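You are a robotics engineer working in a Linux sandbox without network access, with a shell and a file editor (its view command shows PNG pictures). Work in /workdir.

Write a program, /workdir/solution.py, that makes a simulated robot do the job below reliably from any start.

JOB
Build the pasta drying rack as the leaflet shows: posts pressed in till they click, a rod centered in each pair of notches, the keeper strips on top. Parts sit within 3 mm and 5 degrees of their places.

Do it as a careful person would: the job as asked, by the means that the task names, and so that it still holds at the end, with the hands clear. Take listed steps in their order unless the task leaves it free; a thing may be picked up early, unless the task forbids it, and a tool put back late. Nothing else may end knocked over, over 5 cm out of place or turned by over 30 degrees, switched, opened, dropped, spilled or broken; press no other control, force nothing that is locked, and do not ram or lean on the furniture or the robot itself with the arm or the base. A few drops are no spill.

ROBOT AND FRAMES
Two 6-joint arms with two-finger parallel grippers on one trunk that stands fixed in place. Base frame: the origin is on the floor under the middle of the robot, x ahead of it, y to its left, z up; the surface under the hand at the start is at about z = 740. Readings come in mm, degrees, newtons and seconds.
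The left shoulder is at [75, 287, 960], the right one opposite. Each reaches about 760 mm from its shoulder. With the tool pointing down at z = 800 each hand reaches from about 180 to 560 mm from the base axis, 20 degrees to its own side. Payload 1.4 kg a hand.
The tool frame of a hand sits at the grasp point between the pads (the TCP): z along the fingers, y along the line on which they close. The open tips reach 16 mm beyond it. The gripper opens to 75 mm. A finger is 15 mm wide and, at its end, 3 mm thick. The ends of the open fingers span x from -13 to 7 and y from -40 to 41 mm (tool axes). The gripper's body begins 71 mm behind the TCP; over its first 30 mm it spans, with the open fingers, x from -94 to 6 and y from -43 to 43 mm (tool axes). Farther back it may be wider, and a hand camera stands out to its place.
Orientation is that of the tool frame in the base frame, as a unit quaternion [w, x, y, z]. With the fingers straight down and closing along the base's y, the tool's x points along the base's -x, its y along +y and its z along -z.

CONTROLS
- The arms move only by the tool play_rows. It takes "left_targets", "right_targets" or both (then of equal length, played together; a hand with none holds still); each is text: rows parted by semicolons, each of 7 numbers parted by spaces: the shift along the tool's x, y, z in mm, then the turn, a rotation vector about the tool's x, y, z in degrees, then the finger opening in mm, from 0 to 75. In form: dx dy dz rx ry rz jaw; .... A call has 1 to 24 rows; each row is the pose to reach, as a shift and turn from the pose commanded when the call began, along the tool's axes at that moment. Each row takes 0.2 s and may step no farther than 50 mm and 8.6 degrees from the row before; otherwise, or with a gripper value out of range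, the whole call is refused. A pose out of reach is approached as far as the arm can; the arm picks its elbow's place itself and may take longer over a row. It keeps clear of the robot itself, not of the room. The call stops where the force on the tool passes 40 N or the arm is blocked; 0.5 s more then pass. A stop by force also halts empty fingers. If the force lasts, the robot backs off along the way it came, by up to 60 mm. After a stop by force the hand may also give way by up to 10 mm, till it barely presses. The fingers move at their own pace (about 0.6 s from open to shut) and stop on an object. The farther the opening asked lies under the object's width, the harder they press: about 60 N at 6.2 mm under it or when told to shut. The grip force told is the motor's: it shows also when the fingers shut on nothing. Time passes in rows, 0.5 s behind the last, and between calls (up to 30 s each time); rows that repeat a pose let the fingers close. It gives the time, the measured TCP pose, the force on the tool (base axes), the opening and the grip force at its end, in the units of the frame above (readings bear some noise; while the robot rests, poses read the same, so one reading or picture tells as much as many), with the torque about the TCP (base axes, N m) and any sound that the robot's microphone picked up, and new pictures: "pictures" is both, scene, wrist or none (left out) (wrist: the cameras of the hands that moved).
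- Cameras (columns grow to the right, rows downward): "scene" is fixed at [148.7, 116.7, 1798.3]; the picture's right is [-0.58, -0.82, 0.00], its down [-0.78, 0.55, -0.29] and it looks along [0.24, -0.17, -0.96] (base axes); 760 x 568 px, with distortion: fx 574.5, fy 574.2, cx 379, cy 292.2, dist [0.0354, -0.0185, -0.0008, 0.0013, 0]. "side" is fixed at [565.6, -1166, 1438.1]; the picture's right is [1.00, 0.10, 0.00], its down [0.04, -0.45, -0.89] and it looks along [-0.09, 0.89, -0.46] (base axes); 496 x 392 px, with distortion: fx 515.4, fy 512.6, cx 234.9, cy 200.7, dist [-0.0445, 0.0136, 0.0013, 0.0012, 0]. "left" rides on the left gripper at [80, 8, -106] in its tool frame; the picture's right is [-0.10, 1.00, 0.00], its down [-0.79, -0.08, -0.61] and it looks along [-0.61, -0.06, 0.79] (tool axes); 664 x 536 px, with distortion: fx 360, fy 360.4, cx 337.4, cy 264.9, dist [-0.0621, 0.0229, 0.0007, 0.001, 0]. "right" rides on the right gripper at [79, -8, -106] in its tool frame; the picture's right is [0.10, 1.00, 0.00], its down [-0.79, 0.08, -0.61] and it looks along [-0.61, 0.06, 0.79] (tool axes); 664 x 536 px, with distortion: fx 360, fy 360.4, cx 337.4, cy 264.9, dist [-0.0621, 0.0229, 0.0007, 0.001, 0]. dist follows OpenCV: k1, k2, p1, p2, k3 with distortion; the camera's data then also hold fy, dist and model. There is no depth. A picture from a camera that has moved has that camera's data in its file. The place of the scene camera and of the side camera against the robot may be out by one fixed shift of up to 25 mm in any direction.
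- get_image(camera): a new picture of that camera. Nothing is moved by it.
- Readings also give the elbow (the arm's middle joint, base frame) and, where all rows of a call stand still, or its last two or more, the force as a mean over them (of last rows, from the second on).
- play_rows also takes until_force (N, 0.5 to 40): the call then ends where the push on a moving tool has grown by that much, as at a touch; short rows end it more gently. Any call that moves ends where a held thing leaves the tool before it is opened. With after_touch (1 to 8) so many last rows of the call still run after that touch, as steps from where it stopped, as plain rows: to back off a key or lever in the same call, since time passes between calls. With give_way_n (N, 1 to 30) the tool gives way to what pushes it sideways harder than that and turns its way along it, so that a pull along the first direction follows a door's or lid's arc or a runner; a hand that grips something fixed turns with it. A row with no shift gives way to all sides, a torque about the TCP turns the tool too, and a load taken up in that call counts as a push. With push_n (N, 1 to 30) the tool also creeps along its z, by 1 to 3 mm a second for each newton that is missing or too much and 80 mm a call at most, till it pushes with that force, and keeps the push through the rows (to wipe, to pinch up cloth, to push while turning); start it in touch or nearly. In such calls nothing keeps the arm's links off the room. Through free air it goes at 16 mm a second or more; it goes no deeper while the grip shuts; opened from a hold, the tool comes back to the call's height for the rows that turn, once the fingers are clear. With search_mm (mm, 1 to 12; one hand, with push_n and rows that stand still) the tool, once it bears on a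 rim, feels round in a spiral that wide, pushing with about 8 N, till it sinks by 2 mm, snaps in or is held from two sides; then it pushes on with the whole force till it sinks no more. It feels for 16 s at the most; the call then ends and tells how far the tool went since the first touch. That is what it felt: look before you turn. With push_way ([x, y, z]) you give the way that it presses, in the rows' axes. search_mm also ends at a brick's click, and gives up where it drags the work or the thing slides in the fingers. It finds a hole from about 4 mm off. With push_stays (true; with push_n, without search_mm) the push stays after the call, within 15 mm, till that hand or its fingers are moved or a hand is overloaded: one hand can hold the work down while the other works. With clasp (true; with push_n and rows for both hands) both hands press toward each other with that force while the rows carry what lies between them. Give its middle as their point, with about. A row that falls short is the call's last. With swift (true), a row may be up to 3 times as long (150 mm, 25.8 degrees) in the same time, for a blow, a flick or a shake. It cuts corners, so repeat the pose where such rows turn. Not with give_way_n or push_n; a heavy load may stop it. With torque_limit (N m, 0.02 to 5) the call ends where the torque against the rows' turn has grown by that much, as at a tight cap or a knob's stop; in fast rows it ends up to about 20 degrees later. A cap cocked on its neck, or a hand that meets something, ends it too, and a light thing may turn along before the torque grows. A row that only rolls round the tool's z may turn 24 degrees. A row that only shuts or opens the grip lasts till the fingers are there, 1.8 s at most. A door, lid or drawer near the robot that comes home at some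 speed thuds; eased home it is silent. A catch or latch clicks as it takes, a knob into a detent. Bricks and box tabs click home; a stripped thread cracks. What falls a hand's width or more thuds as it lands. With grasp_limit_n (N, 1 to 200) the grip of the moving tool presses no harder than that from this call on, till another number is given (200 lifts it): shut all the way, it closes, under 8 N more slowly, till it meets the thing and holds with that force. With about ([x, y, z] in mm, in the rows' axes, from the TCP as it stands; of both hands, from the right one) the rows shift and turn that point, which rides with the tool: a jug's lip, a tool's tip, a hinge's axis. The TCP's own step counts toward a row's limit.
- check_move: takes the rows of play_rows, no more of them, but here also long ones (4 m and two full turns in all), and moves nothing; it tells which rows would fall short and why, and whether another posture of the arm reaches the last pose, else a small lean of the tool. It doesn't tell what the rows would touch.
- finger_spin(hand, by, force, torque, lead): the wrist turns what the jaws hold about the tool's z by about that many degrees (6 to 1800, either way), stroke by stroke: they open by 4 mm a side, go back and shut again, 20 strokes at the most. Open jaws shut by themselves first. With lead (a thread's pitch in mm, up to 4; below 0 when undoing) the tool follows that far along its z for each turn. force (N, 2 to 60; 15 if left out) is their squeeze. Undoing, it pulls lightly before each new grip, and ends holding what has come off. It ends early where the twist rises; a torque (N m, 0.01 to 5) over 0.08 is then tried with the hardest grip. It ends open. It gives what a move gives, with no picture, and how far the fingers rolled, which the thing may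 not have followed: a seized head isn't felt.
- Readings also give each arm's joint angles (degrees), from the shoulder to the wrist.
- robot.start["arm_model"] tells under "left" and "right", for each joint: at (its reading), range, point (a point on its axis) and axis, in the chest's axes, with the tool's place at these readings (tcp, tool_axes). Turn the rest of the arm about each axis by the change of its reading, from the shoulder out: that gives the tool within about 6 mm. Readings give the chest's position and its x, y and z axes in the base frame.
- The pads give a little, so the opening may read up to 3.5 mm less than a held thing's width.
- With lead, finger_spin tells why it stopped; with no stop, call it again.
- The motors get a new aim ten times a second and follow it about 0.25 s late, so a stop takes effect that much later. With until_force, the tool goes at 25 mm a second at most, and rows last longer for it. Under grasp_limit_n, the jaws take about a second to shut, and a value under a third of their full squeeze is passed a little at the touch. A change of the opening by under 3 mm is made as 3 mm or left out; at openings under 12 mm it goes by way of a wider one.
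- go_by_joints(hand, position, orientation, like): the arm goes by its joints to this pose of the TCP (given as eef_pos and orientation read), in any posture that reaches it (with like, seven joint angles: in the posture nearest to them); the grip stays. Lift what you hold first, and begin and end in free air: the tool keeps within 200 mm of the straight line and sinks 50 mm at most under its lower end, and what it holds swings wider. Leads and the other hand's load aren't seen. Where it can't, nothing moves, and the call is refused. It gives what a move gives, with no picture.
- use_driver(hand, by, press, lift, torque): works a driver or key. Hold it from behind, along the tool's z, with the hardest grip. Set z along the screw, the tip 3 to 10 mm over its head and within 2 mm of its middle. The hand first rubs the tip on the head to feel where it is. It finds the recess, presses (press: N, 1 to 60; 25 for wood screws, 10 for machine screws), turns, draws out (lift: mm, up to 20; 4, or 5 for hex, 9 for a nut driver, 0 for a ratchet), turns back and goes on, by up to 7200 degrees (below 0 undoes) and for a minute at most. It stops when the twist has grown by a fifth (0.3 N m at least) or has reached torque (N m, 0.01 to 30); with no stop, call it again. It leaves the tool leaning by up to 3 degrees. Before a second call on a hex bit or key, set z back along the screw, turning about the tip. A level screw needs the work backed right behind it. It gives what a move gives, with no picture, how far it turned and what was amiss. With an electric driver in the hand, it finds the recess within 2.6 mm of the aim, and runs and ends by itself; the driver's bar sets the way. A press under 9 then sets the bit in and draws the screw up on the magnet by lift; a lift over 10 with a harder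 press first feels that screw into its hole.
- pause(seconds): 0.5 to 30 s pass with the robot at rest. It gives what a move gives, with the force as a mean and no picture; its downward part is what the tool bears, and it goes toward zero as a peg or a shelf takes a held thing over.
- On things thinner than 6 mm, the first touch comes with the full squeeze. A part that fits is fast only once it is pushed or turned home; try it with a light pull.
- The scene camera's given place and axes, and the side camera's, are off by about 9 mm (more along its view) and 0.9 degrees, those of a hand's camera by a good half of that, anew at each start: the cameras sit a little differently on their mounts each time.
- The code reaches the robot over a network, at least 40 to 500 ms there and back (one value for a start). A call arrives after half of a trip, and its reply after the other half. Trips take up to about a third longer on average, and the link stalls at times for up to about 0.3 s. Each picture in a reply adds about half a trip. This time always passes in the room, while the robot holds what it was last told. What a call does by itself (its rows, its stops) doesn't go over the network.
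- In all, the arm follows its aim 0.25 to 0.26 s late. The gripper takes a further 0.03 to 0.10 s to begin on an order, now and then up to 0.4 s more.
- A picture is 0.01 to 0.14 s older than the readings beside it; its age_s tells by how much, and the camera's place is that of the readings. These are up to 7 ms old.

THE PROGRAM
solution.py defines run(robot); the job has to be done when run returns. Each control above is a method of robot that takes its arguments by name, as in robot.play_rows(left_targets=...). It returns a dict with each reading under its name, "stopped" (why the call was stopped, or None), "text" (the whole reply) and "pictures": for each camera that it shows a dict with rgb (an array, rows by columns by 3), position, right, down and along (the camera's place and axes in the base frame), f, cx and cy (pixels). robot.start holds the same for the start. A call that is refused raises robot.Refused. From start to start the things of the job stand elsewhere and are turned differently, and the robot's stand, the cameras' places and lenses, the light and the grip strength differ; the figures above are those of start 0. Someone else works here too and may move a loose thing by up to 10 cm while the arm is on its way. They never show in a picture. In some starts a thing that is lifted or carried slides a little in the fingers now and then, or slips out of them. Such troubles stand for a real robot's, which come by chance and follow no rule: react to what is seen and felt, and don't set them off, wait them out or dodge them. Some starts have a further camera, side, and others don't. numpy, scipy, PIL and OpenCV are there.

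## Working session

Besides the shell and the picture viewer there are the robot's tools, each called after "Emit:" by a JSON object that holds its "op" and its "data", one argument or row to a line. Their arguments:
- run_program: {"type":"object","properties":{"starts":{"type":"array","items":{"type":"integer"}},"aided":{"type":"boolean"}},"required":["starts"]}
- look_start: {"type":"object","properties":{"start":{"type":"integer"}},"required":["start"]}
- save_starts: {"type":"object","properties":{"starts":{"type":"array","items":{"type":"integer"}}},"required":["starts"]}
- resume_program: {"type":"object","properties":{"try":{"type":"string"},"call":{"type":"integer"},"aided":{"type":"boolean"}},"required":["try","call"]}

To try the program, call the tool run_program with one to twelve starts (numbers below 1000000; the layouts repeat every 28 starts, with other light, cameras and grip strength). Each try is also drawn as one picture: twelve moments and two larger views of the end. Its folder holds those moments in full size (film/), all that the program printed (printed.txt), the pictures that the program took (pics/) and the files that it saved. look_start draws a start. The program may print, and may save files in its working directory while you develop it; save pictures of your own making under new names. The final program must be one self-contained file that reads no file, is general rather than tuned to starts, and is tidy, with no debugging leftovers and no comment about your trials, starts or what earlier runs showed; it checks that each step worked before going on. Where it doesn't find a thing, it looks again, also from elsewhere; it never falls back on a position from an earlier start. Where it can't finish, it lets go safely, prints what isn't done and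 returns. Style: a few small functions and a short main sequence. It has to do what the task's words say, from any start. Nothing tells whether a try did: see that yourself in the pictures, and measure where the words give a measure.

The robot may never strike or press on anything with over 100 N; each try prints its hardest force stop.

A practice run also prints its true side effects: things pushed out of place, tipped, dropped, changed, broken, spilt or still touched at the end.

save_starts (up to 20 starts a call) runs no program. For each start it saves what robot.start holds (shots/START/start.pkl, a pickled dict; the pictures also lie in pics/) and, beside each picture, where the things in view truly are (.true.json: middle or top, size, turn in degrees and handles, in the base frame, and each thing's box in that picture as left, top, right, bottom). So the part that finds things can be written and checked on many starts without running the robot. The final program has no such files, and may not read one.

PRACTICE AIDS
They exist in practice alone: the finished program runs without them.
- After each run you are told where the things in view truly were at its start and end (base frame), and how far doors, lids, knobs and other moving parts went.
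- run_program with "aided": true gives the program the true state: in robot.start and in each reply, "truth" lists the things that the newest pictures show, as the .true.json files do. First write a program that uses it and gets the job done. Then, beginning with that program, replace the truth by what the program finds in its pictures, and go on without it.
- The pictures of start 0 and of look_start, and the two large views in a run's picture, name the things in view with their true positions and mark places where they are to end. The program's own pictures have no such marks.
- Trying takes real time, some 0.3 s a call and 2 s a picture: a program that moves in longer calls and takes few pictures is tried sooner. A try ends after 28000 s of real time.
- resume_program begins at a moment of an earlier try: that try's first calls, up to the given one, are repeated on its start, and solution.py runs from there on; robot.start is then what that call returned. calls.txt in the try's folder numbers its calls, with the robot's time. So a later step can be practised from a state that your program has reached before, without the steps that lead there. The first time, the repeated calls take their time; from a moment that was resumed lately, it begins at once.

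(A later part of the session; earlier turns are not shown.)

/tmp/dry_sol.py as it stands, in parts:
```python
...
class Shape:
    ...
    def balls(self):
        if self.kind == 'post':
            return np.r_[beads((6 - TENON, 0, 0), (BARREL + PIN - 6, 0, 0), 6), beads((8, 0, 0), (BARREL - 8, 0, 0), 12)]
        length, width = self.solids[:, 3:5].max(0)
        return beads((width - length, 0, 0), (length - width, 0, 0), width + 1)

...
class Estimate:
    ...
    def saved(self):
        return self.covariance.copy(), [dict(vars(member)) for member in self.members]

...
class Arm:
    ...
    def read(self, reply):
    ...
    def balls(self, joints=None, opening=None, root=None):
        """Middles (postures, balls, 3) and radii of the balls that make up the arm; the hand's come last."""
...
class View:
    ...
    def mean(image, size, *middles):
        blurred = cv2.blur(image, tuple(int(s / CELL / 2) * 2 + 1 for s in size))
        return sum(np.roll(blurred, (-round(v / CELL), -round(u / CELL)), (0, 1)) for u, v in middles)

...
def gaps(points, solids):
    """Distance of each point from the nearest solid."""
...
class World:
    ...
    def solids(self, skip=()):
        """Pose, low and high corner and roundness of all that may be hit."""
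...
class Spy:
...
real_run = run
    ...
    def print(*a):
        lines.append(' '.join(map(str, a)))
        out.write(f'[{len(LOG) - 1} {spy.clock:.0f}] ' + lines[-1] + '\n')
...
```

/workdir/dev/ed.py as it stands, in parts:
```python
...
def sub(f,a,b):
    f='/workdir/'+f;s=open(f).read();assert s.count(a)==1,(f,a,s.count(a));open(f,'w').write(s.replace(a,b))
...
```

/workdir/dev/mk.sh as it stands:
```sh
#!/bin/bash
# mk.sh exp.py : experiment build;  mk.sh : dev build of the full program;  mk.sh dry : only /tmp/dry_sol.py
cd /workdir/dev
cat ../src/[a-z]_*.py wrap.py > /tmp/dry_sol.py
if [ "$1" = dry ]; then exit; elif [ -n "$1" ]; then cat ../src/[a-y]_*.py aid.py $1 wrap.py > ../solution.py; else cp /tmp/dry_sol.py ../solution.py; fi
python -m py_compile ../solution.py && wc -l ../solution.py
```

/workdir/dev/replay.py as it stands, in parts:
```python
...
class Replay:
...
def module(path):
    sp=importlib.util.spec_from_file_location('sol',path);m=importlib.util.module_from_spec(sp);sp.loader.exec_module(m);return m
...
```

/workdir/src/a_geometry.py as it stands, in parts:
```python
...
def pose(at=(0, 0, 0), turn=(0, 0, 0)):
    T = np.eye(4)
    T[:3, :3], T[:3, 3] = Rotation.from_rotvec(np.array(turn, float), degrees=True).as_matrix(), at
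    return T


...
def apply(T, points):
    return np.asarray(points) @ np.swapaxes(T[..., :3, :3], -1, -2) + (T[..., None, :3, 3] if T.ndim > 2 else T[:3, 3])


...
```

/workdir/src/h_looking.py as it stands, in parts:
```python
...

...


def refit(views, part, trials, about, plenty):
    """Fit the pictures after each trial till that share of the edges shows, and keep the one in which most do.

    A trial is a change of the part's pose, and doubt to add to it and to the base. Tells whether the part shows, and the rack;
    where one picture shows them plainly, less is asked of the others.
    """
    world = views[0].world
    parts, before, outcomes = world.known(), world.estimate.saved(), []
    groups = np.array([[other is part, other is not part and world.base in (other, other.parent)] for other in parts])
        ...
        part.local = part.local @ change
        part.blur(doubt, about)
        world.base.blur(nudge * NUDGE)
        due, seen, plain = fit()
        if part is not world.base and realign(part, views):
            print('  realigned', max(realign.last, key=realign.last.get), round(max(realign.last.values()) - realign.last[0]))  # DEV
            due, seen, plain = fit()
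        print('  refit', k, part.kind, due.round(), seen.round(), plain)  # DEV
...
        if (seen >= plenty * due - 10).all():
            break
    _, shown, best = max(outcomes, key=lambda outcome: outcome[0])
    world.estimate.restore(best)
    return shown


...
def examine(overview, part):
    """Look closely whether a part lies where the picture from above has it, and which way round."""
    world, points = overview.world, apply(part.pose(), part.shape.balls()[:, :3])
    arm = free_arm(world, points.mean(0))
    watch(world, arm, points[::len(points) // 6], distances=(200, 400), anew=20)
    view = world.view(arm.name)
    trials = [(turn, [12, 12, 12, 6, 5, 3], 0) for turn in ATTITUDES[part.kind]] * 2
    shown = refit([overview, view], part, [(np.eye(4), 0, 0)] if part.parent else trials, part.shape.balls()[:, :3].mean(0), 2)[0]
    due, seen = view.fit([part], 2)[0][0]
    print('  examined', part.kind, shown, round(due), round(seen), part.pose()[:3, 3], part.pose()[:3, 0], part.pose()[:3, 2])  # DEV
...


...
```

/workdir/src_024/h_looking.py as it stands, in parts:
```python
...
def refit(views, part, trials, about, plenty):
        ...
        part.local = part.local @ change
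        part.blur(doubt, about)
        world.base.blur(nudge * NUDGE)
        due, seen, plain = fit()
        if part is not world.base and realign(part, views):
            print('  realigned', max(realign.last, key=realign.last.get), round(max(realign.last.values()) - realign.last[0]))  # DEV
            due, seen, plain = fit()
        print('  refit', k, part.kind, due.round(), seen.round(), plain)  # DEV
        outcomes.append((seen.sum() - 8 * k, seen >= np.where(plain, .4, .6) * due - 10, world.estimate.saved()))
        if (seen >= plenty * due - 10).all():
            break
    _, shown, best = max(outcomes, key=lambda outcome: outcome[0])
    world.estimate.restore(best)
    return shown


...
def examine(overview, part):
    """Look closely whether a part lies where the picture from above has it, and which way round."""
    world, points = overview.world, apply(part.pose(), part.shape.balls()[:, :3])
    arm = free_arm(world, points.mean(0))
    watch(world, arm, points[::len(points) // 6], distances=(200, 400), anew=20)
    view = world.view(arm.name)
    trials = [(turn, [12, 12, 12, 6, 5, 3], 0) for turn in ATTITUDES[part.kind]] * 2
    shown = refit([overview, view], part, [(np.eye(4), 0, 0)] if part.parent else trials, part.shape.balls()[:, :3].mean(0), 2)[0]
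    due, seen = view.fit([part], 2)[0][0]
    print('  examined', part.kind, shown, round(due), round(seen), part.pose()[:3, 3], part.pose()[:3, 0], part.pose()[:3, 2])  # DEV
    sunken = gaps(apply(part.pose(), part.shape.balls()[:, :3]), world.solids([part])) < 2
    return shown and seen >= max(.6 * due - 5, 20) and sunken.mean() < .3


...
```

View /workdir/pics/m.png

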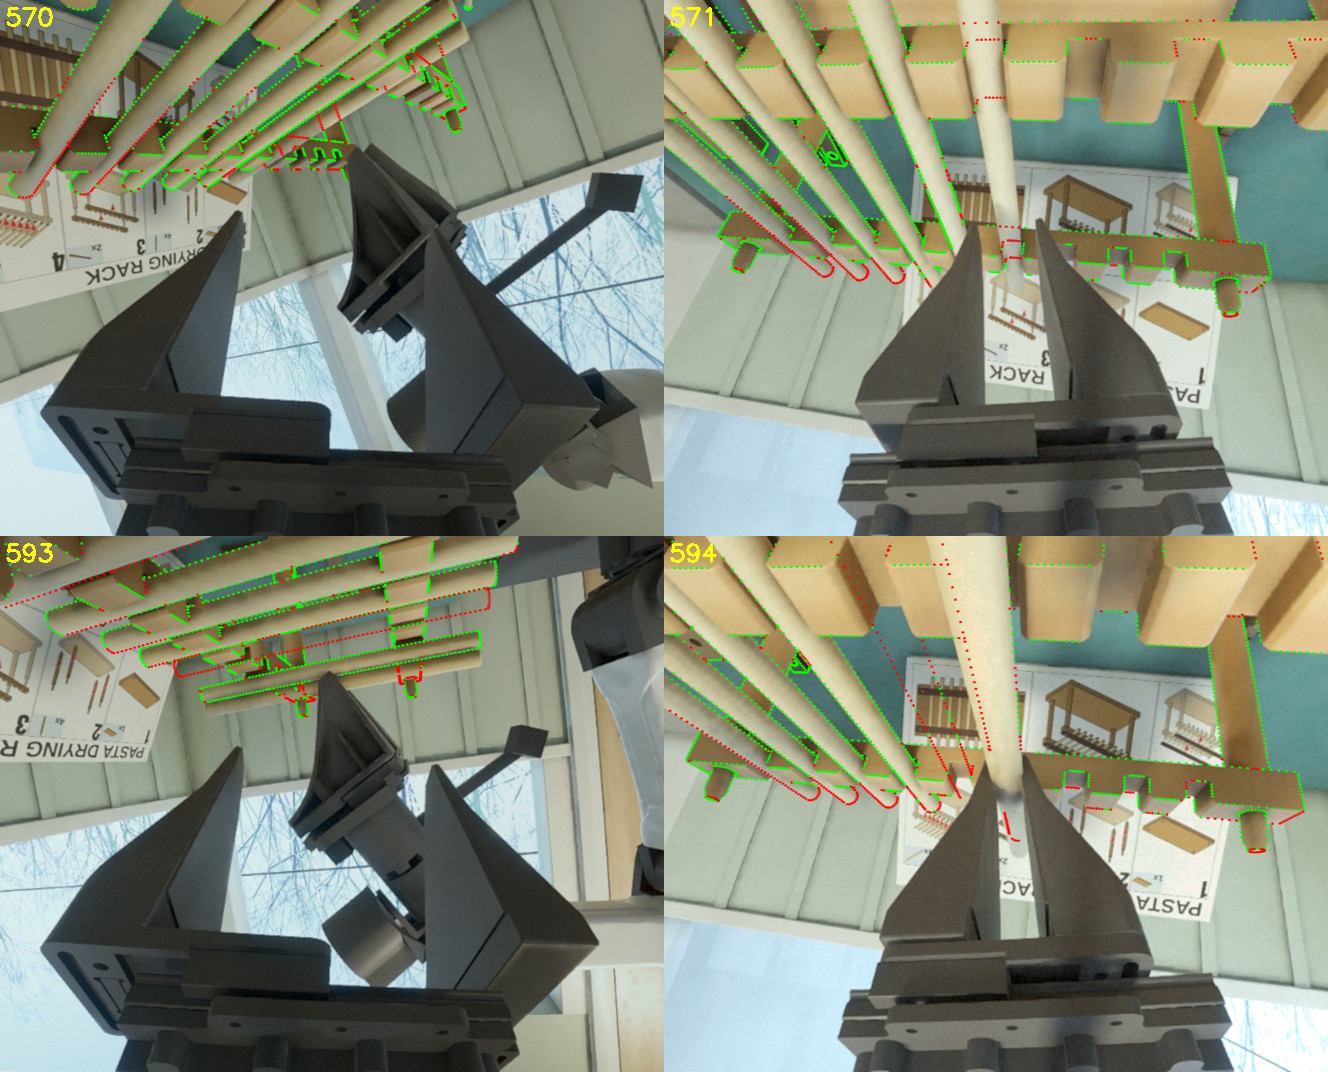

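```bash
cd /workdir/dev; export PYTHONPATH=$PYTHONPATH:/workdir/dev OMP_NUM_THREADS=1 OPENBLAS_NUM_THREADS=1; grep -n "sunken" ../src/*.py; python - <<'EOF'
from ed import *
f='src/h_looking.py'
if 'def sunken' not in open('/workdir/'+f).read():
    sub(f,'''def refit(views, part, trials, about, plenty):''','''def sunken(world, part):
    """Whether the part is thought to lie within something else, as when it is taken for its neighbour."""
    return (gaps(apply(part.pose(), part.shape.balls()[:, :3]), world.solids([part])) < 2).mean() > .3


def refit(views, part, trials, about, plenty):''')
    sub(f,'''        outcomes.append((seen.sum() - 8 * k, seen >= np.where(plain, .4, .6) * due - 10, world.estimate.saved()))''','''        merit = seen.sum() - 8 * k - 1000 * sunken(world, part)
        outcomes.append((merit, seen >= np.where(plain, .4, .6) * due - 10, world.estimate.saved()))''')
    sub(f,'''    sunken = gaps(apply(part.pose(), part.shape.balls()[:, :3]), world.solids([part])) < 2
''','')
    sub(f,'and sunken.mean() < .3','and not sunken(world, part)')
EOF
grep -n "sunken" ../src/*.py
cd ..; grep -n "fill post" runs/024_start123/dev.txt | cut -c1-120; awk -F'[][ ]' '$2>=225 && $2<=420' runs/024_start123/dev.txt | grep -E "over|down|in hand|fill|sits" | sed 's/  */ /g' | cut -c1-75 | head -64
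```

```text
../src/h_looking.py:109:    sunken = gaps(apply(part.pose(), part.shape.balls()[:, :3]), world.solids([part])) < 2
../src/h_looking.py:110:    return shown and seen >= max(.6 * due - 5, 20) and sunken.mean() < .3
../src/h_looking.py:50:def sunken(world, part):
../src/h_looking.py:79:        merit = seen.sum() - 8 * k - 1000 * sunken(world, part)
../src/h_looking.py:115:    return shown and seen >= max(.6 * due - 5, 20) and not sunken(world, part)
115:[30 99] fill post [160.  62.] left 4.2 [175.   0.   0.] [-0.42  0.   -0.91] t 98.7
142:[79 185] fill post [-160.   62.] right 1.0 [175.   0.   0.] [-0.87  0.   -0.5 ] t 184.8
226:[252 552] fill post [160. -62.] right 4.5 [175.   0.   0.] [-0.34  0.   -0.94] t 551.8
294:[371 783] fill post [160. -62.] right 0.1 [175.56  -0.02  -0.09] [-0.24 -0.   -0.97] t 783.4
305:[393 815] fill post [-160.  -62.] right 1.1 [175.   0.   0.] [-0.87  0.   -0.5 ] t 815.2
[252 552] fill post [160. -62.] right 4.5 [175. 0. 0.] [-0.34 0. -0.94] t 5
[267 600] in hand [175.34 -0.05 -0.53] [-0.34 0. -0.94] 20.6
[272 610] in hand [175.23 -0.09 -0.42] [-0.33 0. -0.94] 20.6
[275 622] over [ 1.12 16.62] [0. 0.25 0.06]
[276 624] down 7 [ 3.77 14.86] [1. 0.4 3.5]
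[277 626] down 34 [ 2.93 30.91] [ 1.3 3.4 -3.4]
[280 626] in hand [175.67 -0.13 -0.23] [-0.32 -0. -0.95] 20.6
[283 637] over [ 0.49 19.87] [-0.14 -0.09 -0.03]
[284 639] down 7 [ 4.35 14.66] [1.8 0.6 2.8]
[285 641] down 34 [ 1.79 31.28] [ 0.9 1.2 -3. ]
[289 646] in hand [175.58 -0.12 -0.33] [-0.3 -0. -0.95] 20.6
[298 663] over [ 2.98 22.4 ] [-0.04 -0.44 -0.04]
[299 665] down 7 [ 5.77 14.82] [0.9 1.4 3.7]
[300 667] down 34 [ 4.33 31.39] [ 0. 0. -3.2]
[303 667] in hand [175.55 -0.07 -0.3 ] [-0.27 -0. -0.96] 20.6
[309 680] over [ 6.01 17.95] [-0.06 1.19 -0.15]
[310 682] down 34 [ 4.15 35.44] [-0.6 0. -3.9]
[313 682] in hand [175.53 -0.07 -0.21] [-0.27 -0. -0.96] 20.6
[316 690] over [ 0.52 20.68] [-0.06 0.02 -0.15]
[317 692] down 7 [ 3.55 14.76] [0.9 1.4 3.6]
[318 694] down 34 [ 4.28 35.27] [-2. -3.1 -5.1]
[322 700] in hand [175.42 -0.05 -0.58] [-0.26 -0. -0.97] 20.6
[325 709] over [ 0.76 20.04] [-0.01 0.2 -0.09]
[326 711] down 7 [ 3.74 15.66] [1.3 2. 4.5]
[327 713] down 34 [ 4.56 35.71] [-0.4 -0.2 -3.2]
[330 713] in hand [175.34 -0.02 -0.58] [-0.26 -0. -0.97] 20.6
[335 724] over [ 0.95 21.04] [ 0.06 -0.11 -0.01]
[336 726] down 7 [ 2.32 15.2 ] [ 0.1 -0.1 3.7]
[337 728] down 34 [ 5.18 37.98] [ 0.1 1.1 -3.3]
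[340 728] in hand [175.27 -0.01 -0.5 ] [-0.25 -0. -0.97] 20.6
[349 745] over [ 3.62 23.24] [ 0.12 -0.71 0.11]
[350 747] down 34 [ 1.14 33.97] [ 0.4 1.2 -2.6]
[354 753] in hand [175.24 -0.01 -0.32] [-0.25 -0. -0.97] 20.5
[357 761] over [ 0.92 18.45] [-0. 0.17 0.01]
[358 763] down 7 [ 0.71 14.18] [1.2 1.9 3.9]
[359 765] down 34 [ 2.9 38.89] [ 0.1 0.4 -2.6]
[362 765] in hand [175.56 -0.02 -0.09] [-0.24 -0. -0.97] 20.5
[369 779] over [ 0.54 20.37] [ 0.07 -0.09 0.05]
[370 781] down 7 [ 5.62 15.47] [-0.5 -0.4 2.8]
[371 783] down 34 [ 6.29 34.52] [ 3.9 6.4 -3.3]
[371 783] fill: a post does not go in
[371 783] sits post 0.15 0.35 True
[371 783] sits post 0.08 0.39 True
[371 783] fill post [160. -62.] right 0.1 [175.56 -0.02 -0.09] [-0.24 -0. -
[376 790] in hand [175.11 -0.02 -0.38] [-0.23 -0. -0.97] 20.5
[383 804] over [ 0.94 22.71] [ 0.13 -0.28 -0.04]
[384 806] down 7 [0.93 4.8 ] [0.9 0.5 1.8]
[385 808] down -1.5 [0.41 1.36] [1.5 0.7 3.2]
[388 808] in hand [175.14 -0.01 -0.45] [-0.23 -0. -0.97] 20.5
[393 815] sits post 0.17 1.89 True
[393 815] fill post [-160. -62.] right 1.1 [175. 0. 0.] [-0.87 0. -0.5 ] t 
[407 851] in hand [179.47 0.02 0.12] [-0.87 0.01 -0.49] 20.9
[411 861] in hand [174.9 0.01 0.66] [-0.87 0.01 -0.5 ] 20.9
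[414 870] over [ 0.93 20.37] [-0.25 -0.07 -0.13]
[415 872] down 7 [1.81 6.19] [-0.1 -0.3 0.8]
[416 874] down -1.5 [2.31 1.43] [0.9 1.1 4.5]
[419 874] in hand [174.69 -0.02 0.77] [-0.87 0. -0.5 ] 21.0
```

```bash
cd /workdir/dev; export PYTHONPATH=$PYTHONPATH:/workdir/dev OMP_NUM_THREADS=1 OPENBLAS_NUM_THREADS=1; ./mk.sh; timeout 570 python - <<'EOF'
import replay
r=replay.Replay('024_start125',574);m=replay.module('/tmp/dry_sol.py');S=m.sunken;hits=[]
def s(w,p):
    v=S(w,p)
    if v and p.kind!='base': hits.append((r.i,p.kind))
    return v
m.sunken=s
m.print=lambda *a,**k: print(r.i,*a) if r.i>=572 else None
try: m.real_run(m.Spy(r))
except replay.End: pass
print(hits)
EOF
```

```text
1982 ../solution.py
572   refit 0 rod [ 231. 2337.] [ 160. 1914.] [ True  True]
572   refit 1 rod [ 237. 2339.] [ 143. 1915.] [False  True]
572   refit 2 rod [ 237. 2340.] [ 144. 1919.] [False  True]
572   refit 3 rod [ 196. 2390.] [ 177. 1924.] [ True  True]
572   sits rod 0.91 0.01 True
572 fill rod [64.  0.] left 1.2 [9.61 0.   6.58] [ 0.34  0.   -0.94] t 997.9
572   watch right 0 3.3
[(572, 'rod')]
```

```bash
cd /workdir; cp -r src src_025; cat > dev/mkfinal.sh <<'EOF'
#!/bin/bash
# the final program: the sources without their DEV lines
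cd /workdir; out=${1:-solution.py}
cat src/[a-z]_*.py | grep -v '# DEV$' > $out; python -m py_compile $out && wc -l $out
EOF
chmod +x dev/mkfinal.sh; dev/mkfinal.sh /tmp/final.py; grep -n "DEV\|print(" /tmp/final.py; python -m pyflakes /tmp/final.py 2>&1 | head; cd dev; ./mk.sh
```

```text
1907 /tmp/final.py
1829:            print(f'{step.__name__}: {trouble}')
1902:        print(trouble)
1907:    print('Not done: ' + ', '.join(undone) if undone else 'The rack is built.')
python3.13: No module named pyflakes
1982 ../solution.py
```

Emit:
{"op": "run_program", "data": {
  "starts": [136,137,138,139,140,141,142,143,144,145,146,147]
}}

```text
start 136: the program ran to its end; ended at 1231 s after 770 calls; force stops 0; side effects: none; picture: runs/025_start136/film.png
truly, at the start (base frame, mm): pasta rack base middle [463.0, 156.0, 753.0], turned -81.0 degrees; notched rail middle [293.0, 164.0, 751.0], turned -88.0 degrees; keeper strip middle [439.0, -71.0, 746.0], turned 0.0 degrees; notched rail middle [236.0, 180.0, 751.0], turned -88.0 degrees; keeper strip middle [401.0, -114.0, 746.0], turned -1.0 degrees; drying rod middle [305.0, 484.0, 758.0], turned -90.0 degrees; drying rod middle [340.0, 484.0, 758.0], turned -90.0 degrees; drying rod middle [375.0, 484.0, 758.0], turned -90.0 degrees; drying rod middle [410.0, 484.0, 758.0], turned -90.0 degrees; drying rod middle [443.0, 484.0, 758.0], turned -90.0 degrees; drying rod middle [480.0, 483.0, 758.0], turned -90.0 degrees; drying rod middle [515.0, 483.0, 758.0], turned -90.0 degrees; drying rod middle [548.0, 483.0, 758.0], turned -90.0 degrees; drying rod middle [585.0, 483.0, 758.0], turned -90.0 degrees; rack post middle [386.0, -223.0, 872.0], turned -108.0 degrees; rack post middle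 [453.0, -244.0, 872.0], turned -108.0 degrees
truly, at the end (base frame, mm): pasta rack base middle [353.0, 167.0, 753.0], turned -91.0 degrees; notched rail middle [291.0, 167.0, 968.0], turned -91.0 degrees; keeper strip middle [291.0, 168.0, 985.0], turned 90.0 degrees; notched rail middle [415.0, 166.0, 968.0], turned -91.0 degrees; keeper strip middle [415.0, 166.0, 985.0], turned -90.0 degrees; drying rod middle [354.0, 263.0, 973.0], turned 180.0 degrees; drying rod middle [352.0, 70.0, 972.0], turned 179.0 degrees; drying rod middle [350.0, 38.0, 973.0], turned 179.0 degrees; drying rod middle [354.0, 231.0, 972.0], turned 179.0 degrees; drying rod middle [353.0, 166.0, 973.0], turned 179.0 degrees; drying rod middle [351.0, 102.0, 973.0], turned 179.0 degrees; drying rod middle [354.0, 135.0, 972.0], turned 179.0 degrees; drying rod middle [352.0, 199.0, 972.0], turned 179.0 degrees; drying rod middle [355.0, 295.0, 972.0], turned 179.0 degrees; rack post middle [293.0, 328.0, 875.0], turned -93.0 degrees; rack post middle [289.0, 8.0, 875.0], turned -91.0 degrees
The rack is built. | troubles 0 real 1785 cpu 189

start 137: the program ran to its end; ended at 1448 s after 794 calls; force stops 0; side effects: none; picture: runs/025_start137/film.png
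truly, at the start (base frame, mm): pasta rack base middle [462.0, 159.0, 753.0], turned -83.0 degrees; notched rail middle [281.0, 216.0, 751.0], turned -91.0 degrees; keeper strip middle [440.0, -81.0, 746.0], turned 0.0 degrees; notched rail middle [227.0, 267.0, 751.0], turned -90.0 degrees; keeper strip middle [422.0, -332.0, 746.0], turned 171.0 degrees; drying rod middle [321.0, 538.0, 758.0], turned -93.0 degrees; drying rod middle [356.0, 536.0, 758.0], turned -93.0 degrees; drying rod middle [391.0, 534.0, 758.0], turned -93.0 degrees; drying rod middle [425.0, 532.0, 758.0], turned -93.0 degrees; drying rod middle [458.0, 530.0, 758.0], turned -93.0 degrees; drying rod middle [495.0, 528.0, 758.0], turned -93.0 degrees; drying rod middle [530.0, 526.0, 758.0], turned -93.0 degrees; drying rod middle [563.0, 524.0, 758.0], turned -93.0 degrees; drying rod middle [600.0, 522.0, 758.0], turned -93.0 degrees; rack post middle [433.0, -223.0, 872.0], turned -83.0 degrees; rack post middle [502.0, -214.0, 872.0], turned -83.0 degrees
truly, at the end (base frame, mm): pasta rack base middle [354.0, 158.0, 753.0], turned -88.0 degrees; notched rail middle [293.0, 157.0, 968.0], turned -88.0 degrees; keeper strip middle [416.0, 161.0, 985.0], turned -88.0 degrees; notched rail middle [416.0, 161.0, 968.0], turned -88.0 degrees; keeper strip middle [292.0, 156.0, 985.0], turned -88.0 degrees; drying rod middle [356.0, 94.0, 972.0], turned -178.0 degrees; drying rod middle [358.0, 31.0, 972.0], turned -178.0 degrees; drying rod middle [357.0, 62.0, 972.0], turned -178.0 degrees; drying rod middle [354.0, 126.0, 973.0], turned -178.0 degrees; drying rod middle [355.0, 158.0, 973.0], turned -178.0 degrees; drying rod middle [353.0, 191.0, 972.0], turned -178.0 degrees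; drying rod middle [352.0, 223.0, 972.0], turned -178.0 degrees; drying rod middle [350.0, 255.0, 973.0], turned -178.0 degrees; drying rod middle [350.0, 287.0, 972.0], turned -178.0 degrees; rack post middle [287.0, 316.0, 875.0], turned 5.0 degrees; rack post middle [297.0, -4.0, 875.0], turned -58.0 degrees
The rack is built. | troubles 0 real 2060 cpu 222

start 138: the program ran to its end; ended at 1194 s after 744 calls; force stops 0; side effects: none; picture: runs/025_start138/film.png
truly, at the start (base frame, mm): pasta rack base middle [498.0, 52.0, 753.0], turned -86.0 degrees; notched rail middle [350.0, 94.0, 751.0], turned -87.0 degrees; keeper strip middle [499.0, -178.0, 746.0], turned -5.0 degrees; notched rail middle [286.0, 60.0, 751.0], turned -93.0 degrees; keeper strip middle [573.0, -410.0, 746.0], turned 3.0 degrees; drying rod middle [309.0, 481.0, 758.0], turned -105.0 degrees; drying rod middle [343.0, 472.0, 758.0], turned -105.0 degrees; drying rod middle [377.0, 463.0, 758.0], turned -105.0 degrees; drying rod middle [410.0, 454.0, 758.0], turned -105.0 degrees; drying rod middle [442.0, 445.0, 758.0], turned -105.0 degrees; drying rod middle [478.0, 435.0, 758.0], turned -105.0 degrees; drying rod middle [512.0, 426.0, 758.0], turned -105.0 degrees; drying rod middle [543.0, 418.0, 758.0], turned -105.0 degrees; drying rod middle [579.0, 408.0, 758.0], turned -105.0 degrees; rack post middle [300.0, -269.0, 872.0], turned -105.0 degrees; rack post middle [367.0, -287.0, 872.0], turned -105.0 degrees
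truly, at the end (base frame, mm): pasta rack base middle [352.0, 71.0, 753.0], turned -92.0 degrees; notched rail middle [290.0, 73.0, 968.0], turned -91.0 degrees; keeper strip middle [291.0, 73.0, 985.0], turned 88.0 degrees; notched rail middle [414.0, 69.0, 968.0], turned -92.0 degrees; keeper strip middle [414.0, 70.0, 985.0], turned 88.0 degrees; drying rod middle [354.0, 135.0, 973.0], turned 178.0 degrees; drying rod middle [352.0, 71.0, 973.0], turned 178.0 degrees; drying rod middle [350.0, -25.0, 972.0], turned 178.0 degrees; drying rod middle [348.0, -57.0, 972.0], turned 179.0 degrees; drying rod middle [350.0, 7.0, 972.0], turned 178.0 degrees; drying rod middle [350.0, 39.0, 973.0], turned 178.0 degrees; drying rod middle [353.0, 103.0, 973.0], turned 178.0 degrees; drying rod middle [354.0, 167.0, 972.0], turned 178.0 degrees; drying rod middle [355.0, 199.0, 972.0], turned 178.0 degrees; rack post middle [419.0, 229.0, 875.0], turned -81.0 degrees; rack post middle [410.0, -91.0, 875.0], turned -82.0 degrees
The rack is built. | troubles 0 real 1762 cpu 191

start 139: the program ran to its end; ended at 1220 s after 715 calls; force stops 0; side effects: none; picture: runs/025_start139/film.png
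truly, at the start (base frame, mm): pasta rack base middle [481.0, 24.0, 753.0], turned -92.0 degrees; notched rail middle [350.0, 53.0, 751.0], turned -91.0 degrees; keeper strip middle [495.0, -232.0, 746.0], turned 0.0 degrees; notched rail middle [302.0, 28.0, 751.0], turned -91.0 degrees; keeper strip middle [457.0, -282.0, 746.0], turned 3.0 degrees; drying rod middle [312.0, 359.0, 758.0], turned -91.0 degrees; drying rod middle [347.0, 359.0, 758.0], turned -91.0 degrees; drying rod middle [382.0, 358.0, 758.0], turned -91.0 degrees; drying rod middle [417.0, 358.0, 758.0], turned -91.0 degrees; drying rod middle [450.0, 357.0, 758.0], turned -91.0 degrees; drying rod middle [487.0, 357.0, 758.0], turned -91.0 degrees; drying rod middle [522.0, 356.0, 758.0], turned -91.0 degrees; drying rod middle [555.0, 356.0, 758.0], turned -91.0 degrees; drying rod middle [592.0, 355.0, 758.0], turned -91.0 degrees; rack post middle [428.0, -443.0, 872.0], turned -69.0 degrees; rack post middle [493.0, -417.0, 872.0], turned -69.0 degrees
truly, at the end (base frame, mm): pasta rack base middle [346.0, 24.0, 753.0], turned -91.0 degrees; notched rail middle [284.0, 25.0, 968.0], turned -91.0 degrees; keeper strip middle [408.0, 23.0, 985.0], turned 89.0 degrees; notched rail middle [408.0, 22.0, 968.0], turned -91.0 degrees; keeper strip middle [284.0, 26.0, 985.0], turned 89.0 degrees; drying rod middle [345.0, 24.0, 972.0], turned 179.0 degrees; drying rod middle [345.0, -73.0, 972.0], turned 178.0 degrees; drying rod middle [343.0, -105.0, 972.0], turned 179.0 degrees; drying rod middle [344.0, -8.0, 972.0], turned 178.0 degrees; drying rod middle [346.0, -40.0, 972.0], turned 179.0 degrees; drying rod middle [347.0, 55.0, 972.0], turned 179.0 degrees; drying rod middle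 [347.0, 87.0, 972.0], turned 178.0 degrees; drying rod middle [350.0, 119.0, 972.0], turned 179.0 degrees; drying rod middle [350.0, 152.0, 973.0], turned 179.0 degrees; rack post middle [280.0, -134.0, 875.0], turned -19.0 degrees; rack post middle [412.0, 182.0, 875.0], turned 17.0 degrees
The rack is built. | troubles 0 real 1830 cpu 179

start 140: the program ran to its end; ended at 1186 s after 712 calls; force stops 0; side effects: none; picture: runs/025_start140/film.png
truly, at the start (base frame, mm): pasta rack base middle [441.0, -9.0, 753.0], turned 85.0 degrees; notched rail middle [291.0, -6.0, 751.0], turned -92.0 degrees; keeper strip middle [420.0, -237.0, 746.0], turned 0.0 degrees; notched rail middle [219.0, 5.0, 751.0], turned -89.0 degrees; keeper strip middle [526.0, -304.0, 746.0], turned 2.0 degrees; drying rod middle [288.0, 343.0, 758.0], turned -93.0 degrees; drying rod middle [323.0, 341.0, 758.0], turned -93.0 degrees; drying rod middle [358.0, 339.0, 758.0], turned -93.0 degrees; drying rod middle [393.0, 337.0, 758.0], turned -93.0 degrees; drying rod middle [426.0, 335.0, 758.0], turned -93.0 degrees; drying rod middle [463.0, 333.0, 758.0], turned -93.0 degrees; drying rod middle [498.0, 331.0, 758.0], turned -93.0 degrees; drying rod middle [530.0, 329.0, 758.0], turned -93.0 degrees; drying rod middle [568.0, 327.0, 758.0], turned -93.0 degrees; rack post middle [309.0, -410.0, 872.0], turned -96.0 degrees; rack post middle [378.0, -417.0, 872.0], turned -96.0 degrees
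truly, at the end (base frame, mm): pasta rack base middle [358.0, 1.0, 753.0], turned 90.0 degrees; notched rail middle [296.0, 1.0, 968.0], turned -90.0 degrees; keeper strip middle [295.0, 1.0, 985.0], turned 90.0 degrees; notched rail middle [420.0, 0.0, 968.0], turned -91.0 degrees; keeper strip middle [420.0, 1.0, 985.0], turned 90.0 degrees; drying rod middle [358.0, 64.0, 973.0], turned 180.0 degrees; drying rod middle [357.0, -63.0, 972.0], turned 180.0 degrees; drying rod middle [358.0, -128.0, 972.0], turned 180.0 degrees; drying rod middle [357.0, -96.0, 972.0], turned 180.0 degrees; drying rod middle [358.0, -31.0, 972.0], turned 180.0 degrees; drying rod middle [358.0, 0.0, 973.0], turned 180.0 degrees; drying rod middle [358.0, 33.0, 973.0], turned 180.0 degrees; drying rod middle [359.0, 97.0, 972.0], turned 179.0 degrees; drying rod middle [358.0, 129.0, 972.0], turned 180.0 degrees; rack post middle [419.0, -160.0, 875.0], turned -51.0 degrees; rack post middle [295.0, -159.0, 875.0], turned -39.0 degrees
The rack is built. | troubles 0 real 1766 cpu 185

start 141: the program ran to its end; ended at 1259 s after 779 calls; force stops 0; side effects: none; picture: runs/025_start141/film.png
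truly, at the start (base frame, mm): pasta rack base middle [443.0, 60.0, 753.0], turned -89.0 degrees; notched rail middle [315.0, 38.0, 751.0], turned -89.0 degrees; keeper strip middle [399.0, -185.0, 746.0], turned -2.0 degrees; notched rail middle [241.0, 37.0, 751.0], turned -90.0 degrees; keeper strip middle [478.0, -274.0, 746.0], turned -7.0 degrees; drying rod middle [233.0, 422.0, 758.0], turned -85.0 degrees; drying rod middle [268.0, 426.0, 758.0], turned -85.0 degrees; drying rod middle [303.0, 429.0, 758.0], turned -85.0 degrees; drying rod middle [337.0, 432.0, 758.0], turned -85.0 degrees; drying rod middle [370.0, 435.0, 758.0], turned -85.0 degrees; drying rod middle [407.0, 439.0, 758.0], turned -85.0 degrees; drying rod middle [442.0, 442.0, 758.0], turned -85.0 degrees; drying rod middle [474.0, 445.0, 758.0], turned -85.0 degrees; drying rod middle [512.0, 448.0, 758.0], turned -85.0 degrees; rack post middle [266.0, -367.0, 872.0], turned -95.0 degrees; rack post middle [336.0, -373.0, 872.0], turned -95.0 degrees
truly, at the end (base frame, mm): pasta rack base middle [352.0, 61.0, 753.0], turned -89.0 degrees; notched rail middle [414.0, 63.0, 968.0], turned -89.0 degrees; keeper strip middle [290.0, 60.0, 985.0], turned 91.0 degrees; notched rail middle [290.0, 60.0, 968.0], turned -89.0 degrees; keeper strip middle [413.0, 63.0, 985.0], turned 91.0 degrees; drying rod middle [348.0, 190.0, 972.0], turned -179.0 degrees; drying rod middle [349.0, 157.0, 972.0], turned -179.0 degrees; drying rod middle [350.0, 125.0, 972.0], turned -179.0 degrees; drying rod middle [353.0, -67.0, 972.0], turned -179.0 degrees; drying rod middle [353.0, -35.0, 972.0], turned -179.0 degrees; drying rod middle [353.0, -3.0, 972.0], turned -179.0 degrees; drying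 rod middle [352.0, 29.0, 972.0], turned -179.0 degrees; drying rod middle [351.0, 61.0, 972.0], turned -179.0 degrees; drying rod middle [351.0, 93.0, 972.0], turned -179.0 degrees; rack post middle [416.0, -97.0, 875.0], turned -59.0 degrees; rack post middle [411.0, 223.0, 875.0], turned 20.0 degrees
The rack is built. | troubles 0 real 1811 cpu 181

start 142: the program ran to its end; ended at 1243 s after 819 calls; force stops 0; side effects: none; picture: runs/025_start142/film.png
truly, at the start (base frame, mm): pasta rack base middle [516.0, 125.0, 753.0], turned -83.0 degrees; notched rail middle [366.0, 84.0, 751.0], turned 88.0 degrees; keeper strip middle [466.0, -129.0, 746.0], turned 1.0 degrees; notched rail middle [312.0, 130.0, 751.0], turned -92.0 degrees; keeper strip middle [470.0, -177.0, 746.0], turned -1.0 degrees; drying rod middle [306.0, 511.0, 758.0], turned -98.0 degrees; drying rod middle [341.0, 505.0, 758.0], turned -98.0 degrees; drying rod middle [376.0, 500.0, 758.0], turned -98.0 degrees; drying rod middle [410.0, 495.0, 758.0], turned -98.0 degrees; drying rod middle [442.0, 490.0, 758.0], turned -98.0 degrees; drying rod middle [479.0, 485.0, 758.0], turned -98.0 degrees; drying rod middle [514.0, 480.0, 758.0], turned -98.0 degrees; drying rod middle [546.0, 475.0, 758.0], turned -98.0 degrees; drying rod middle [583.0, 470.0, 758.0], turned -98.0 degrees; rack post middle [352.0, -261.0, 872.0], turned -108.0 degrees; rack post middle [419.0, -282.0, 872.0], turned -108.0 degrees
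truly, at the end (base frame, mm): pasta rack base middle [345.0, 126.0, 753.0], turned -88.0 degrees; notched rail middle [283.0, 124.0, 968.0], turned 92.0 degrees; keeper strip middle [407.0, 129.0, 985.0], turned 93.0 degrees; notched rail middle [407.0, 129.0, 968.0], turned -88.0 degrees; keeper strip middle [283.0, 123.0, 985.0], turned 92.0 degrees; drying rod middle [346.0, 126.0, 972.0], turned -178.0 degrees; drying rod middle [350.0, 31.0, 972.0], turned -178.0 degrees; drying rod middle [350.0, -2.0, 972.0], turned -178.0 degrees; drying rod middle [347.0, 62.0, 973.0], turned -178.0 degrees; drying rod middle [347.0, 94.0, 973.0], turned -178.0 degrees; drying rod middle [345.0, 158.0, 973.0], turned -178.0 degrees; drying rod middle [342.0, 190.0, 972.0], turned -178.0 degrees; drying rod middle [342.0, 222.0, 972.0], turned -177.0 degrees; drying rod middle [338.0, 254.0, 972.0], turned -178.0 degrees; rack post middle [276.0, 283.0, 875.0], turned -17.0 degrees; rack post middle [414.0, -32.0, 875.0], turned -78.0 degrees
The rack is built. | troubles 0 real 1852 cpu 186

start 143: the program ran to its end; ended at 1371 s after 722 calls; force stops 0; side effects: none; picture: runs/025_start143/film.png
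truly, at the start (base frame, mm): pasta rack base middle [543.0, 66.0, 753.0], turned -84.0 degrees; notched rail middle [399.0, 37.0, 751.0], turned -90.0 degrees; keeper strip middle [503.0, -180.0, 746.0], turned 1.0 degrees; notched rail middle [342.0, 84.0, 751.0], turned -92.0 degrees; keeper strip middle [566.0, -272.0, 746.0], turned -3.0 degrees; drying rod middle [340.0, 423.0, 758.0], turned -92.0 degrees; drying rod middle [375.0, 422.0, 758.0], turned -92.0 degrees; drying rod middle [410.0, 421.0, 758.0], turned -92.0 degrees; drying rod middle [445.0, 420.0, 758.0], turned -92.0 degrees; drying rod middle [478.0, 419.0, 758.0], turned -92.0 degrees; drying rod middle [515.0, 418.0, 758.0], turned -92.0 degrees; drying rod middle [550.0, 417.0, 758.0], turned -92.0 degrees; drying rod middle [583.0, 416.0, 758.0], turned -92.0 degrees; drying rod middle [620.0, 415.0, 758.0], turned -92.0 degrees; rack post middle [482.0, -352.0, 872.0], turned -100.0 degrees; rack post middle [551.0, -364.0, 872.0], turned -100.0 degrees
truly, at the end (base frame, mm): pasta rack base middle [386.0, 68.0, 753.0], turned -89.0 degrees; notched rail middle [448.0, 68.0, 968.0], turned -89.0 degrees; keeper strip middle [323.0, 67.0, 985.0], turned 91.0 degrees; notched rail middle [324.0, 67.0, 968.0], turned -89.0 degrees; keeper strip middle [448.0, 69.0, 985.0], turned 91.0 degrees; drying rod middle [387.0, 3.0, 972.0], turned -179.0 degrees; drying rod middle [387.0, -61.0, 972.0], turned -179.0 degrees; drying rod middle [386.0, -28.0, 972.0], turned -180.0 degrees; drying rod middle [386.0, 36.0, 972.0], turned -179.0 degrees; drying rod middle [386.0, 68.0, 973.0], turned -179.0 degrees; drying rod middle [385.0, 99.0, 972.0], turned -179.0 degrees; drying rod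 middle [385.0, 132.0, 972.0], turned -179.0 degrees; drying rod middle [383.0, 163.0, 972.0], turned -179.0 degrees; drying rod middle [383.0, 195.0, 973.0], turned -179.0 degrees; rack post middle [321.0, 227.0, 875.0], turned -11.0 degrees; rack post middle [326.0, -93.0, 875.0], turned -68.0 degrees
The rack is built. | troubles 0 real 1955 cpu 188

start 144: the program ran to its end; ended at 1567 s after 759 calls; force stops 0; side effects: none; picture: runs/025_start144/film.png
truly, at the start (base frame, mm): pasta rack base middle [483.0, 80.0, 753.0], turned -86.0 degrees; notched rail middle [342.0, 61.0, 751.0], turned -93.0 degrees; keeper strip middle [548.0, -179.0, 746.0], turned 0.0 degrees; notched rail middle [277.0, 62.0, 751.0], turned -92.0 degrees; keeper strip middle [438.0, -263.0, 746.0], turned -2.0 degrees; drying rod middle [324.0, 402.0, 758.0], turned -77.0 degrees; drying rod middle [359.0, 410.0, 758.0], turned -77.0 degrees; drying rod middle [393.0, 418.0, 758.0], turned -77.0 degrees; drying rod middle [427.0, 426.0, 758.0], turned -77.0 degrees; drying rod middle [458.0, 434.0, 758.0], turned -77.0 degrees; drying rod middle [495.0, 442.0, 758.0], turned -77.0 degrees; drying rod middle [529.0, 450.0, 758.0], turned -77.0 degrees; drying rod middle [561.0, 458.0, 758.0], turned -77.0 degrees; drying rod middle [597.0, 467.0, 758.0], turned -77.0 degrees; rack post middle [330.0, -339.0, 872.0], turned -95.0 degrees; rack post middle [400.0, -345.0, 872.0], turned -95.0 degrees
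truly, at the end (base frame, mm): pasta rack base middle [343.0, 79.0, 753.0], turned -92.0 degrees; notched rail middle [281.0, 81.0, 968.0], turned -92.0 degrees; keeper strip middle [405.0, 78.0, 985.0], turned 88.0 degrees; notched rail middle [404.0, 77.0, 968.0], turned -92.0 degrees; keeper strip middle [281.0, 81.0, 985.0], turned 88.0 degrees; drying rod middle [340.0, -17.0, 972.0], turned 178.0 degrees; drying rod middle [338.0, -50.0, 972.0], turned 178.0 degrees; drying rod middle [341.0, 15.0, 972.0], turned 178.0 degrees; drying rod middle [341.0, 47.0, 972.0], turned 178.0 degrees; drying rod middle [343.0, 78.0, 973.0], turned 178.0 degrees; drying rod middle [344.0, 110.0, 972.0], turned 178.0 degrees; drying rod middle [345.0, 142.0, 972.0], turned 178.0 degrees; drying rod middle [346.0, 174.0, 973.0], turned 178.0 degrees; drying rod middle [346.0, 207.0, 973.0], turned 178.0 degrees; rack post middle [400.0, -83.0, 875.0], turned -62.0 degrees; rack post middle [276.0, -79.0, 875.0], turned -60.0 degrees
The rack is built. | troubles 1 real 2026 cpu 185

start 145: the program ran to its end; ended at 1435 s after 754 calls; force stops 0; side effects: none; picture: runs/025_start145/film.png
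truly, at the start (base frame, mm): pasta rack base middle [463.0, -3.0, 753.0], turned -85.0 degrees; notched rail middle [291.0, 1.0, 751.0], turned -88.0 degrees; keeper strip middle [400.0, -227.0, 746.0], turned -1.0 degrees; notched rail middle [222.0, 45.0, 751.0], turned -91.0 degrees; keeper strip middle [403.0, -474.0, 746.0], turned -156.0 degrees; drying rod middle [251.0, 361.0, 758.0], turned -96.0 degrees; drying rod middle [285.0, 357.0, 758.0], turned -96.0 degrees; drying rod middle [320.0, 353.0, 758.0], turned -96.0 degrees; drying rod middle [355.0, 349.0, 758.0], turned -96.0 degrees; drying rod middle [387.0, 346.0, 758.0], turned -96.0 degrees; drying rod middle [425.0, 342.0, 758.0], turned -96.0 degrees; drying rod middle [459.0, 338.0, 758.0], turned -96.0 degrees; drying rod middle [492.0, 334.0, 758.0], turned -96.0 degrees; drying rod middle [529.0, 330.0, 758.0], turned -96.0 degrees; rack post middle [290.0, -315.0, 872.0], turned -92.0 degrees; rack post middle [360.0, -318.0, 872.0], turned -92.0 degrees
truly, at the end (base frame, mm): pasta rack base middle [353.0, 8.0, 753.0], turned -90.0 degrees; notched rail middle [290.0, 7.0, 968.0], turned -90.0 degrees; keeper strip middle [291.0, 8.0, 985.0], turned 90.0 degrees; notched rail middle [415.0, 8.0, 968.0], turned -90.0 degrees; keeper strip middle [415.0, 8.0, 985.0], turned -90.0 degrees; drying rod middle [353.0, 136.0, 972.0], turned -180.0 degrees; drying rod middle [352.0, 71.0, 973.0], turned -180.0 degrees; drying rod middle [352.0, -56.0, 972.0], turned -180.0 degrees; drying rod middle [354.0, -121.0, 972.0], turned -180.0 degrees; drying rod middle [352.0, -89.0, 972.0], turned -180.0 degrees; drying rod middle [353.0, 8.0, 972.0], turned -180.0 degrees; drying rod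 middle [354.0, -25.0, 972.0], turned -180.0 degrees; drying rod middle [352.0, 39.0, 972.0], turned -180.0 degrees; drying rod middle [353.0, 103.0, 972.0], turned -180.0 degrees; rack post middle [415.0, -152.0, 875.0], turned -64.0 degrees; rack post middle [291.0, 168.0, 875.0], turned -41.0 degrees
The rack is built. | troubles 0 real 1963 cpu 186

start 146: the program ran to its end; ended at 1351 s after 782 calls; force stops 0; side effects: none; picture: runs/025_start146/film.png
truly, at the start (base frame, mm): pasta rack base middle [433.0, 82.0, 753.0], turned -93.0 degrees; notched rail middle [289.0, 107.0, 751.0], turned -92.0 degrees; keeper strip middle [385.0, -150.0, 746.0], turned 2.0 degrees; notched rail middle [231.0, 82.0, 751.0], turned -94.0 degrees; keeper strip middle [476.0, -201.0, 746.0], turned 2.0 degrees; drying rod middle [291.0, 416.0, 758.0], turned -82.0 degrees; drying rod middle [326.0, 421.0, 758.0], turned -82.0 degrees; drying rod middle [360.0, 426.0, 758.0], turned -82.0 degrees; drying rod middle [395.0, 431.0, 758.0], turned -82.0 degrees; drying rod middle [427.0, 435.0, 758.0], turned -82.0 degrees; drying rod middle [464.0, 441.0, 758.0], turned -82.0 degrees; drying rod middle [499.0, 446.0, 758.0], turned -82.0 degrees; drying rod middle [531.0, 450.0, 758.0], turned -82.0 degrees; drying rod middle [568.0, 456.0, 758.0], turned -82.0 degrees; rack post middle [341.0, -339.0, 872.0], turned -98.0 degrees; rack post middle [410.0, -349.0, 872.0], turned -98.0 degrees
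truly, at the end (base frame, mm): pasta rack base middle [359.0, 92.0, 753.0], turned -88.0 degrees; notched rail middle [422.0, 94.0, 968.0], turned -87.0 degrees; keeper strip middle [297.0, 89.0, 985.0], turned 92.0 degrees; notched rail middle [297.0, 89.0, 968.0], turned -88.0 degrees; keeper strip middle [421.0, 94.0, 985.0], turned 93.0 degrees; drying rod middle [360.0, 91.0, 972.0], turned -178.0 degrees; drying rod middle [364.0, -5.0, 972.0], turned -178.0 degrees; drying rod middle [364.0, -37.0, 972.0], turned -178.0 degrees; drying rod middle [362.0, 28.0, 972.0], turned -178.0 degrees; drying rod middle [360.0, 59.0, 972.0], turned -178.0 degrees; drying rod middle [359.0, 123.0, 972.0], turned -177.0 degrees; drying rod middle [357.0, 156.0, 972.0], turned -178.0 degrees; drying rod middle [355.0, 187.0, 972.0], turned -178.0 degrees; drying rod middle [353.0, 219.0, 972.0], turned -177.0 degrees; rack post middle [428.0, -66.0, 875.0], turned -58.0 degrees; rack post middle [304.0, -71.0, 875.0], turned -50.0 degrees
The rack is built. | troubles 0 real 1888 cpu 199

start 147: the program ran to its end; ended at 1222 s after 773 calls; force stops 0; side effects: none; picture: runs/025_start147/film.png
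truly, at the start (base frame, mm): pasta rack base middle [506.0, 119.0, 753.0], turned 107.0 degrees; notched rail middle [338.0, 90.0, 751.0], turned -88.0 degrees; keeper strip middle [463.0, -125.0, 746.0], turned 0.0 degrees; notched rail middle [289.0, 130.0, 751.0], turned -90.0 degrees; keeper strip middle [463.0, -185.0, 746.0], turned -4.0 degrees; drying rod middle [289.0, 479.0, 758.0], turned -93.0 degrees; drying rod middle [324.0, 477.0, 758.0], turned -93.0 degrees; drying rod middle [359.0, 475.0, 758.0], turned -93.0 degrees; drying rod middle [394.0, 473.0, 758.0], turned -93.0 degrees; drying rod middle [426.0, 471.0, 758.0], turned -93.0 degrees; drying rod middle [463.0, 469.0, 758.0], turned -93.0 degrees; drying rod middle [498.0, 467.0, 758.0], turned -93.0 degrees; drying rod middle [531.0, 465.0, 758.0], turned -93.0 degrees; drying rod middle [568.0, 463.0, 758.0], turned -93.0 degrees; rack post middle [387.0, -291.0, 872.0], turned -99.0 degrees; rack post middle [456.0, -302.0, 872.0], turned -99.0 degrees
truly, at the end (base frame, mm): pasta rack base middle [351.0, 118.0, 753.0], turned 91.0 degrees; notched rail middle [414.0, 119.0, 968.0], turned -89.0 degrees; keeper strip middle [290.0, 117.0, 985.0], turned 91.0 degrees; notched rail middle [290.0, 117.0, 968.0], turned -89.0 degrees; keeper strip middle [413.0, 120.0, 985.0], turned 91.0 degrees; drying rod middle [351.0, 150.0, 972.0], turned -179.0 degrees; drying rod middle [353.0, 86.0, 972.0], turned -179.0 degrees; drying rod middle [354.0, -10.0, 972.0], turned -179.0 degrees; drying rod middle [354.0, 22.0, 972.0], turned -179.0 degrees; drying rod middle [354.0, 54.0, 972.0], turned -179.0 degrees; drying rod middle [353.0, 118.0, 973.0], turned -179.0 degrees; drying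 rod middle [351.0, 182.0, 972.0], turned -179.0 degrees; drying rod middle [349.0, 214.0, 972.0], turned -179.0 degrees; drying rod middle [349.0, 246.0, 973.0], turned -179.0 degrees; rack post middle [417.0, -41.0, 875.0], turned -69.0 degrees; rack post middle [293.0, -44.0, 875.0], turned -79.0 degrees
The rack is built. | troubles 0 real 1808 cpu 189
```

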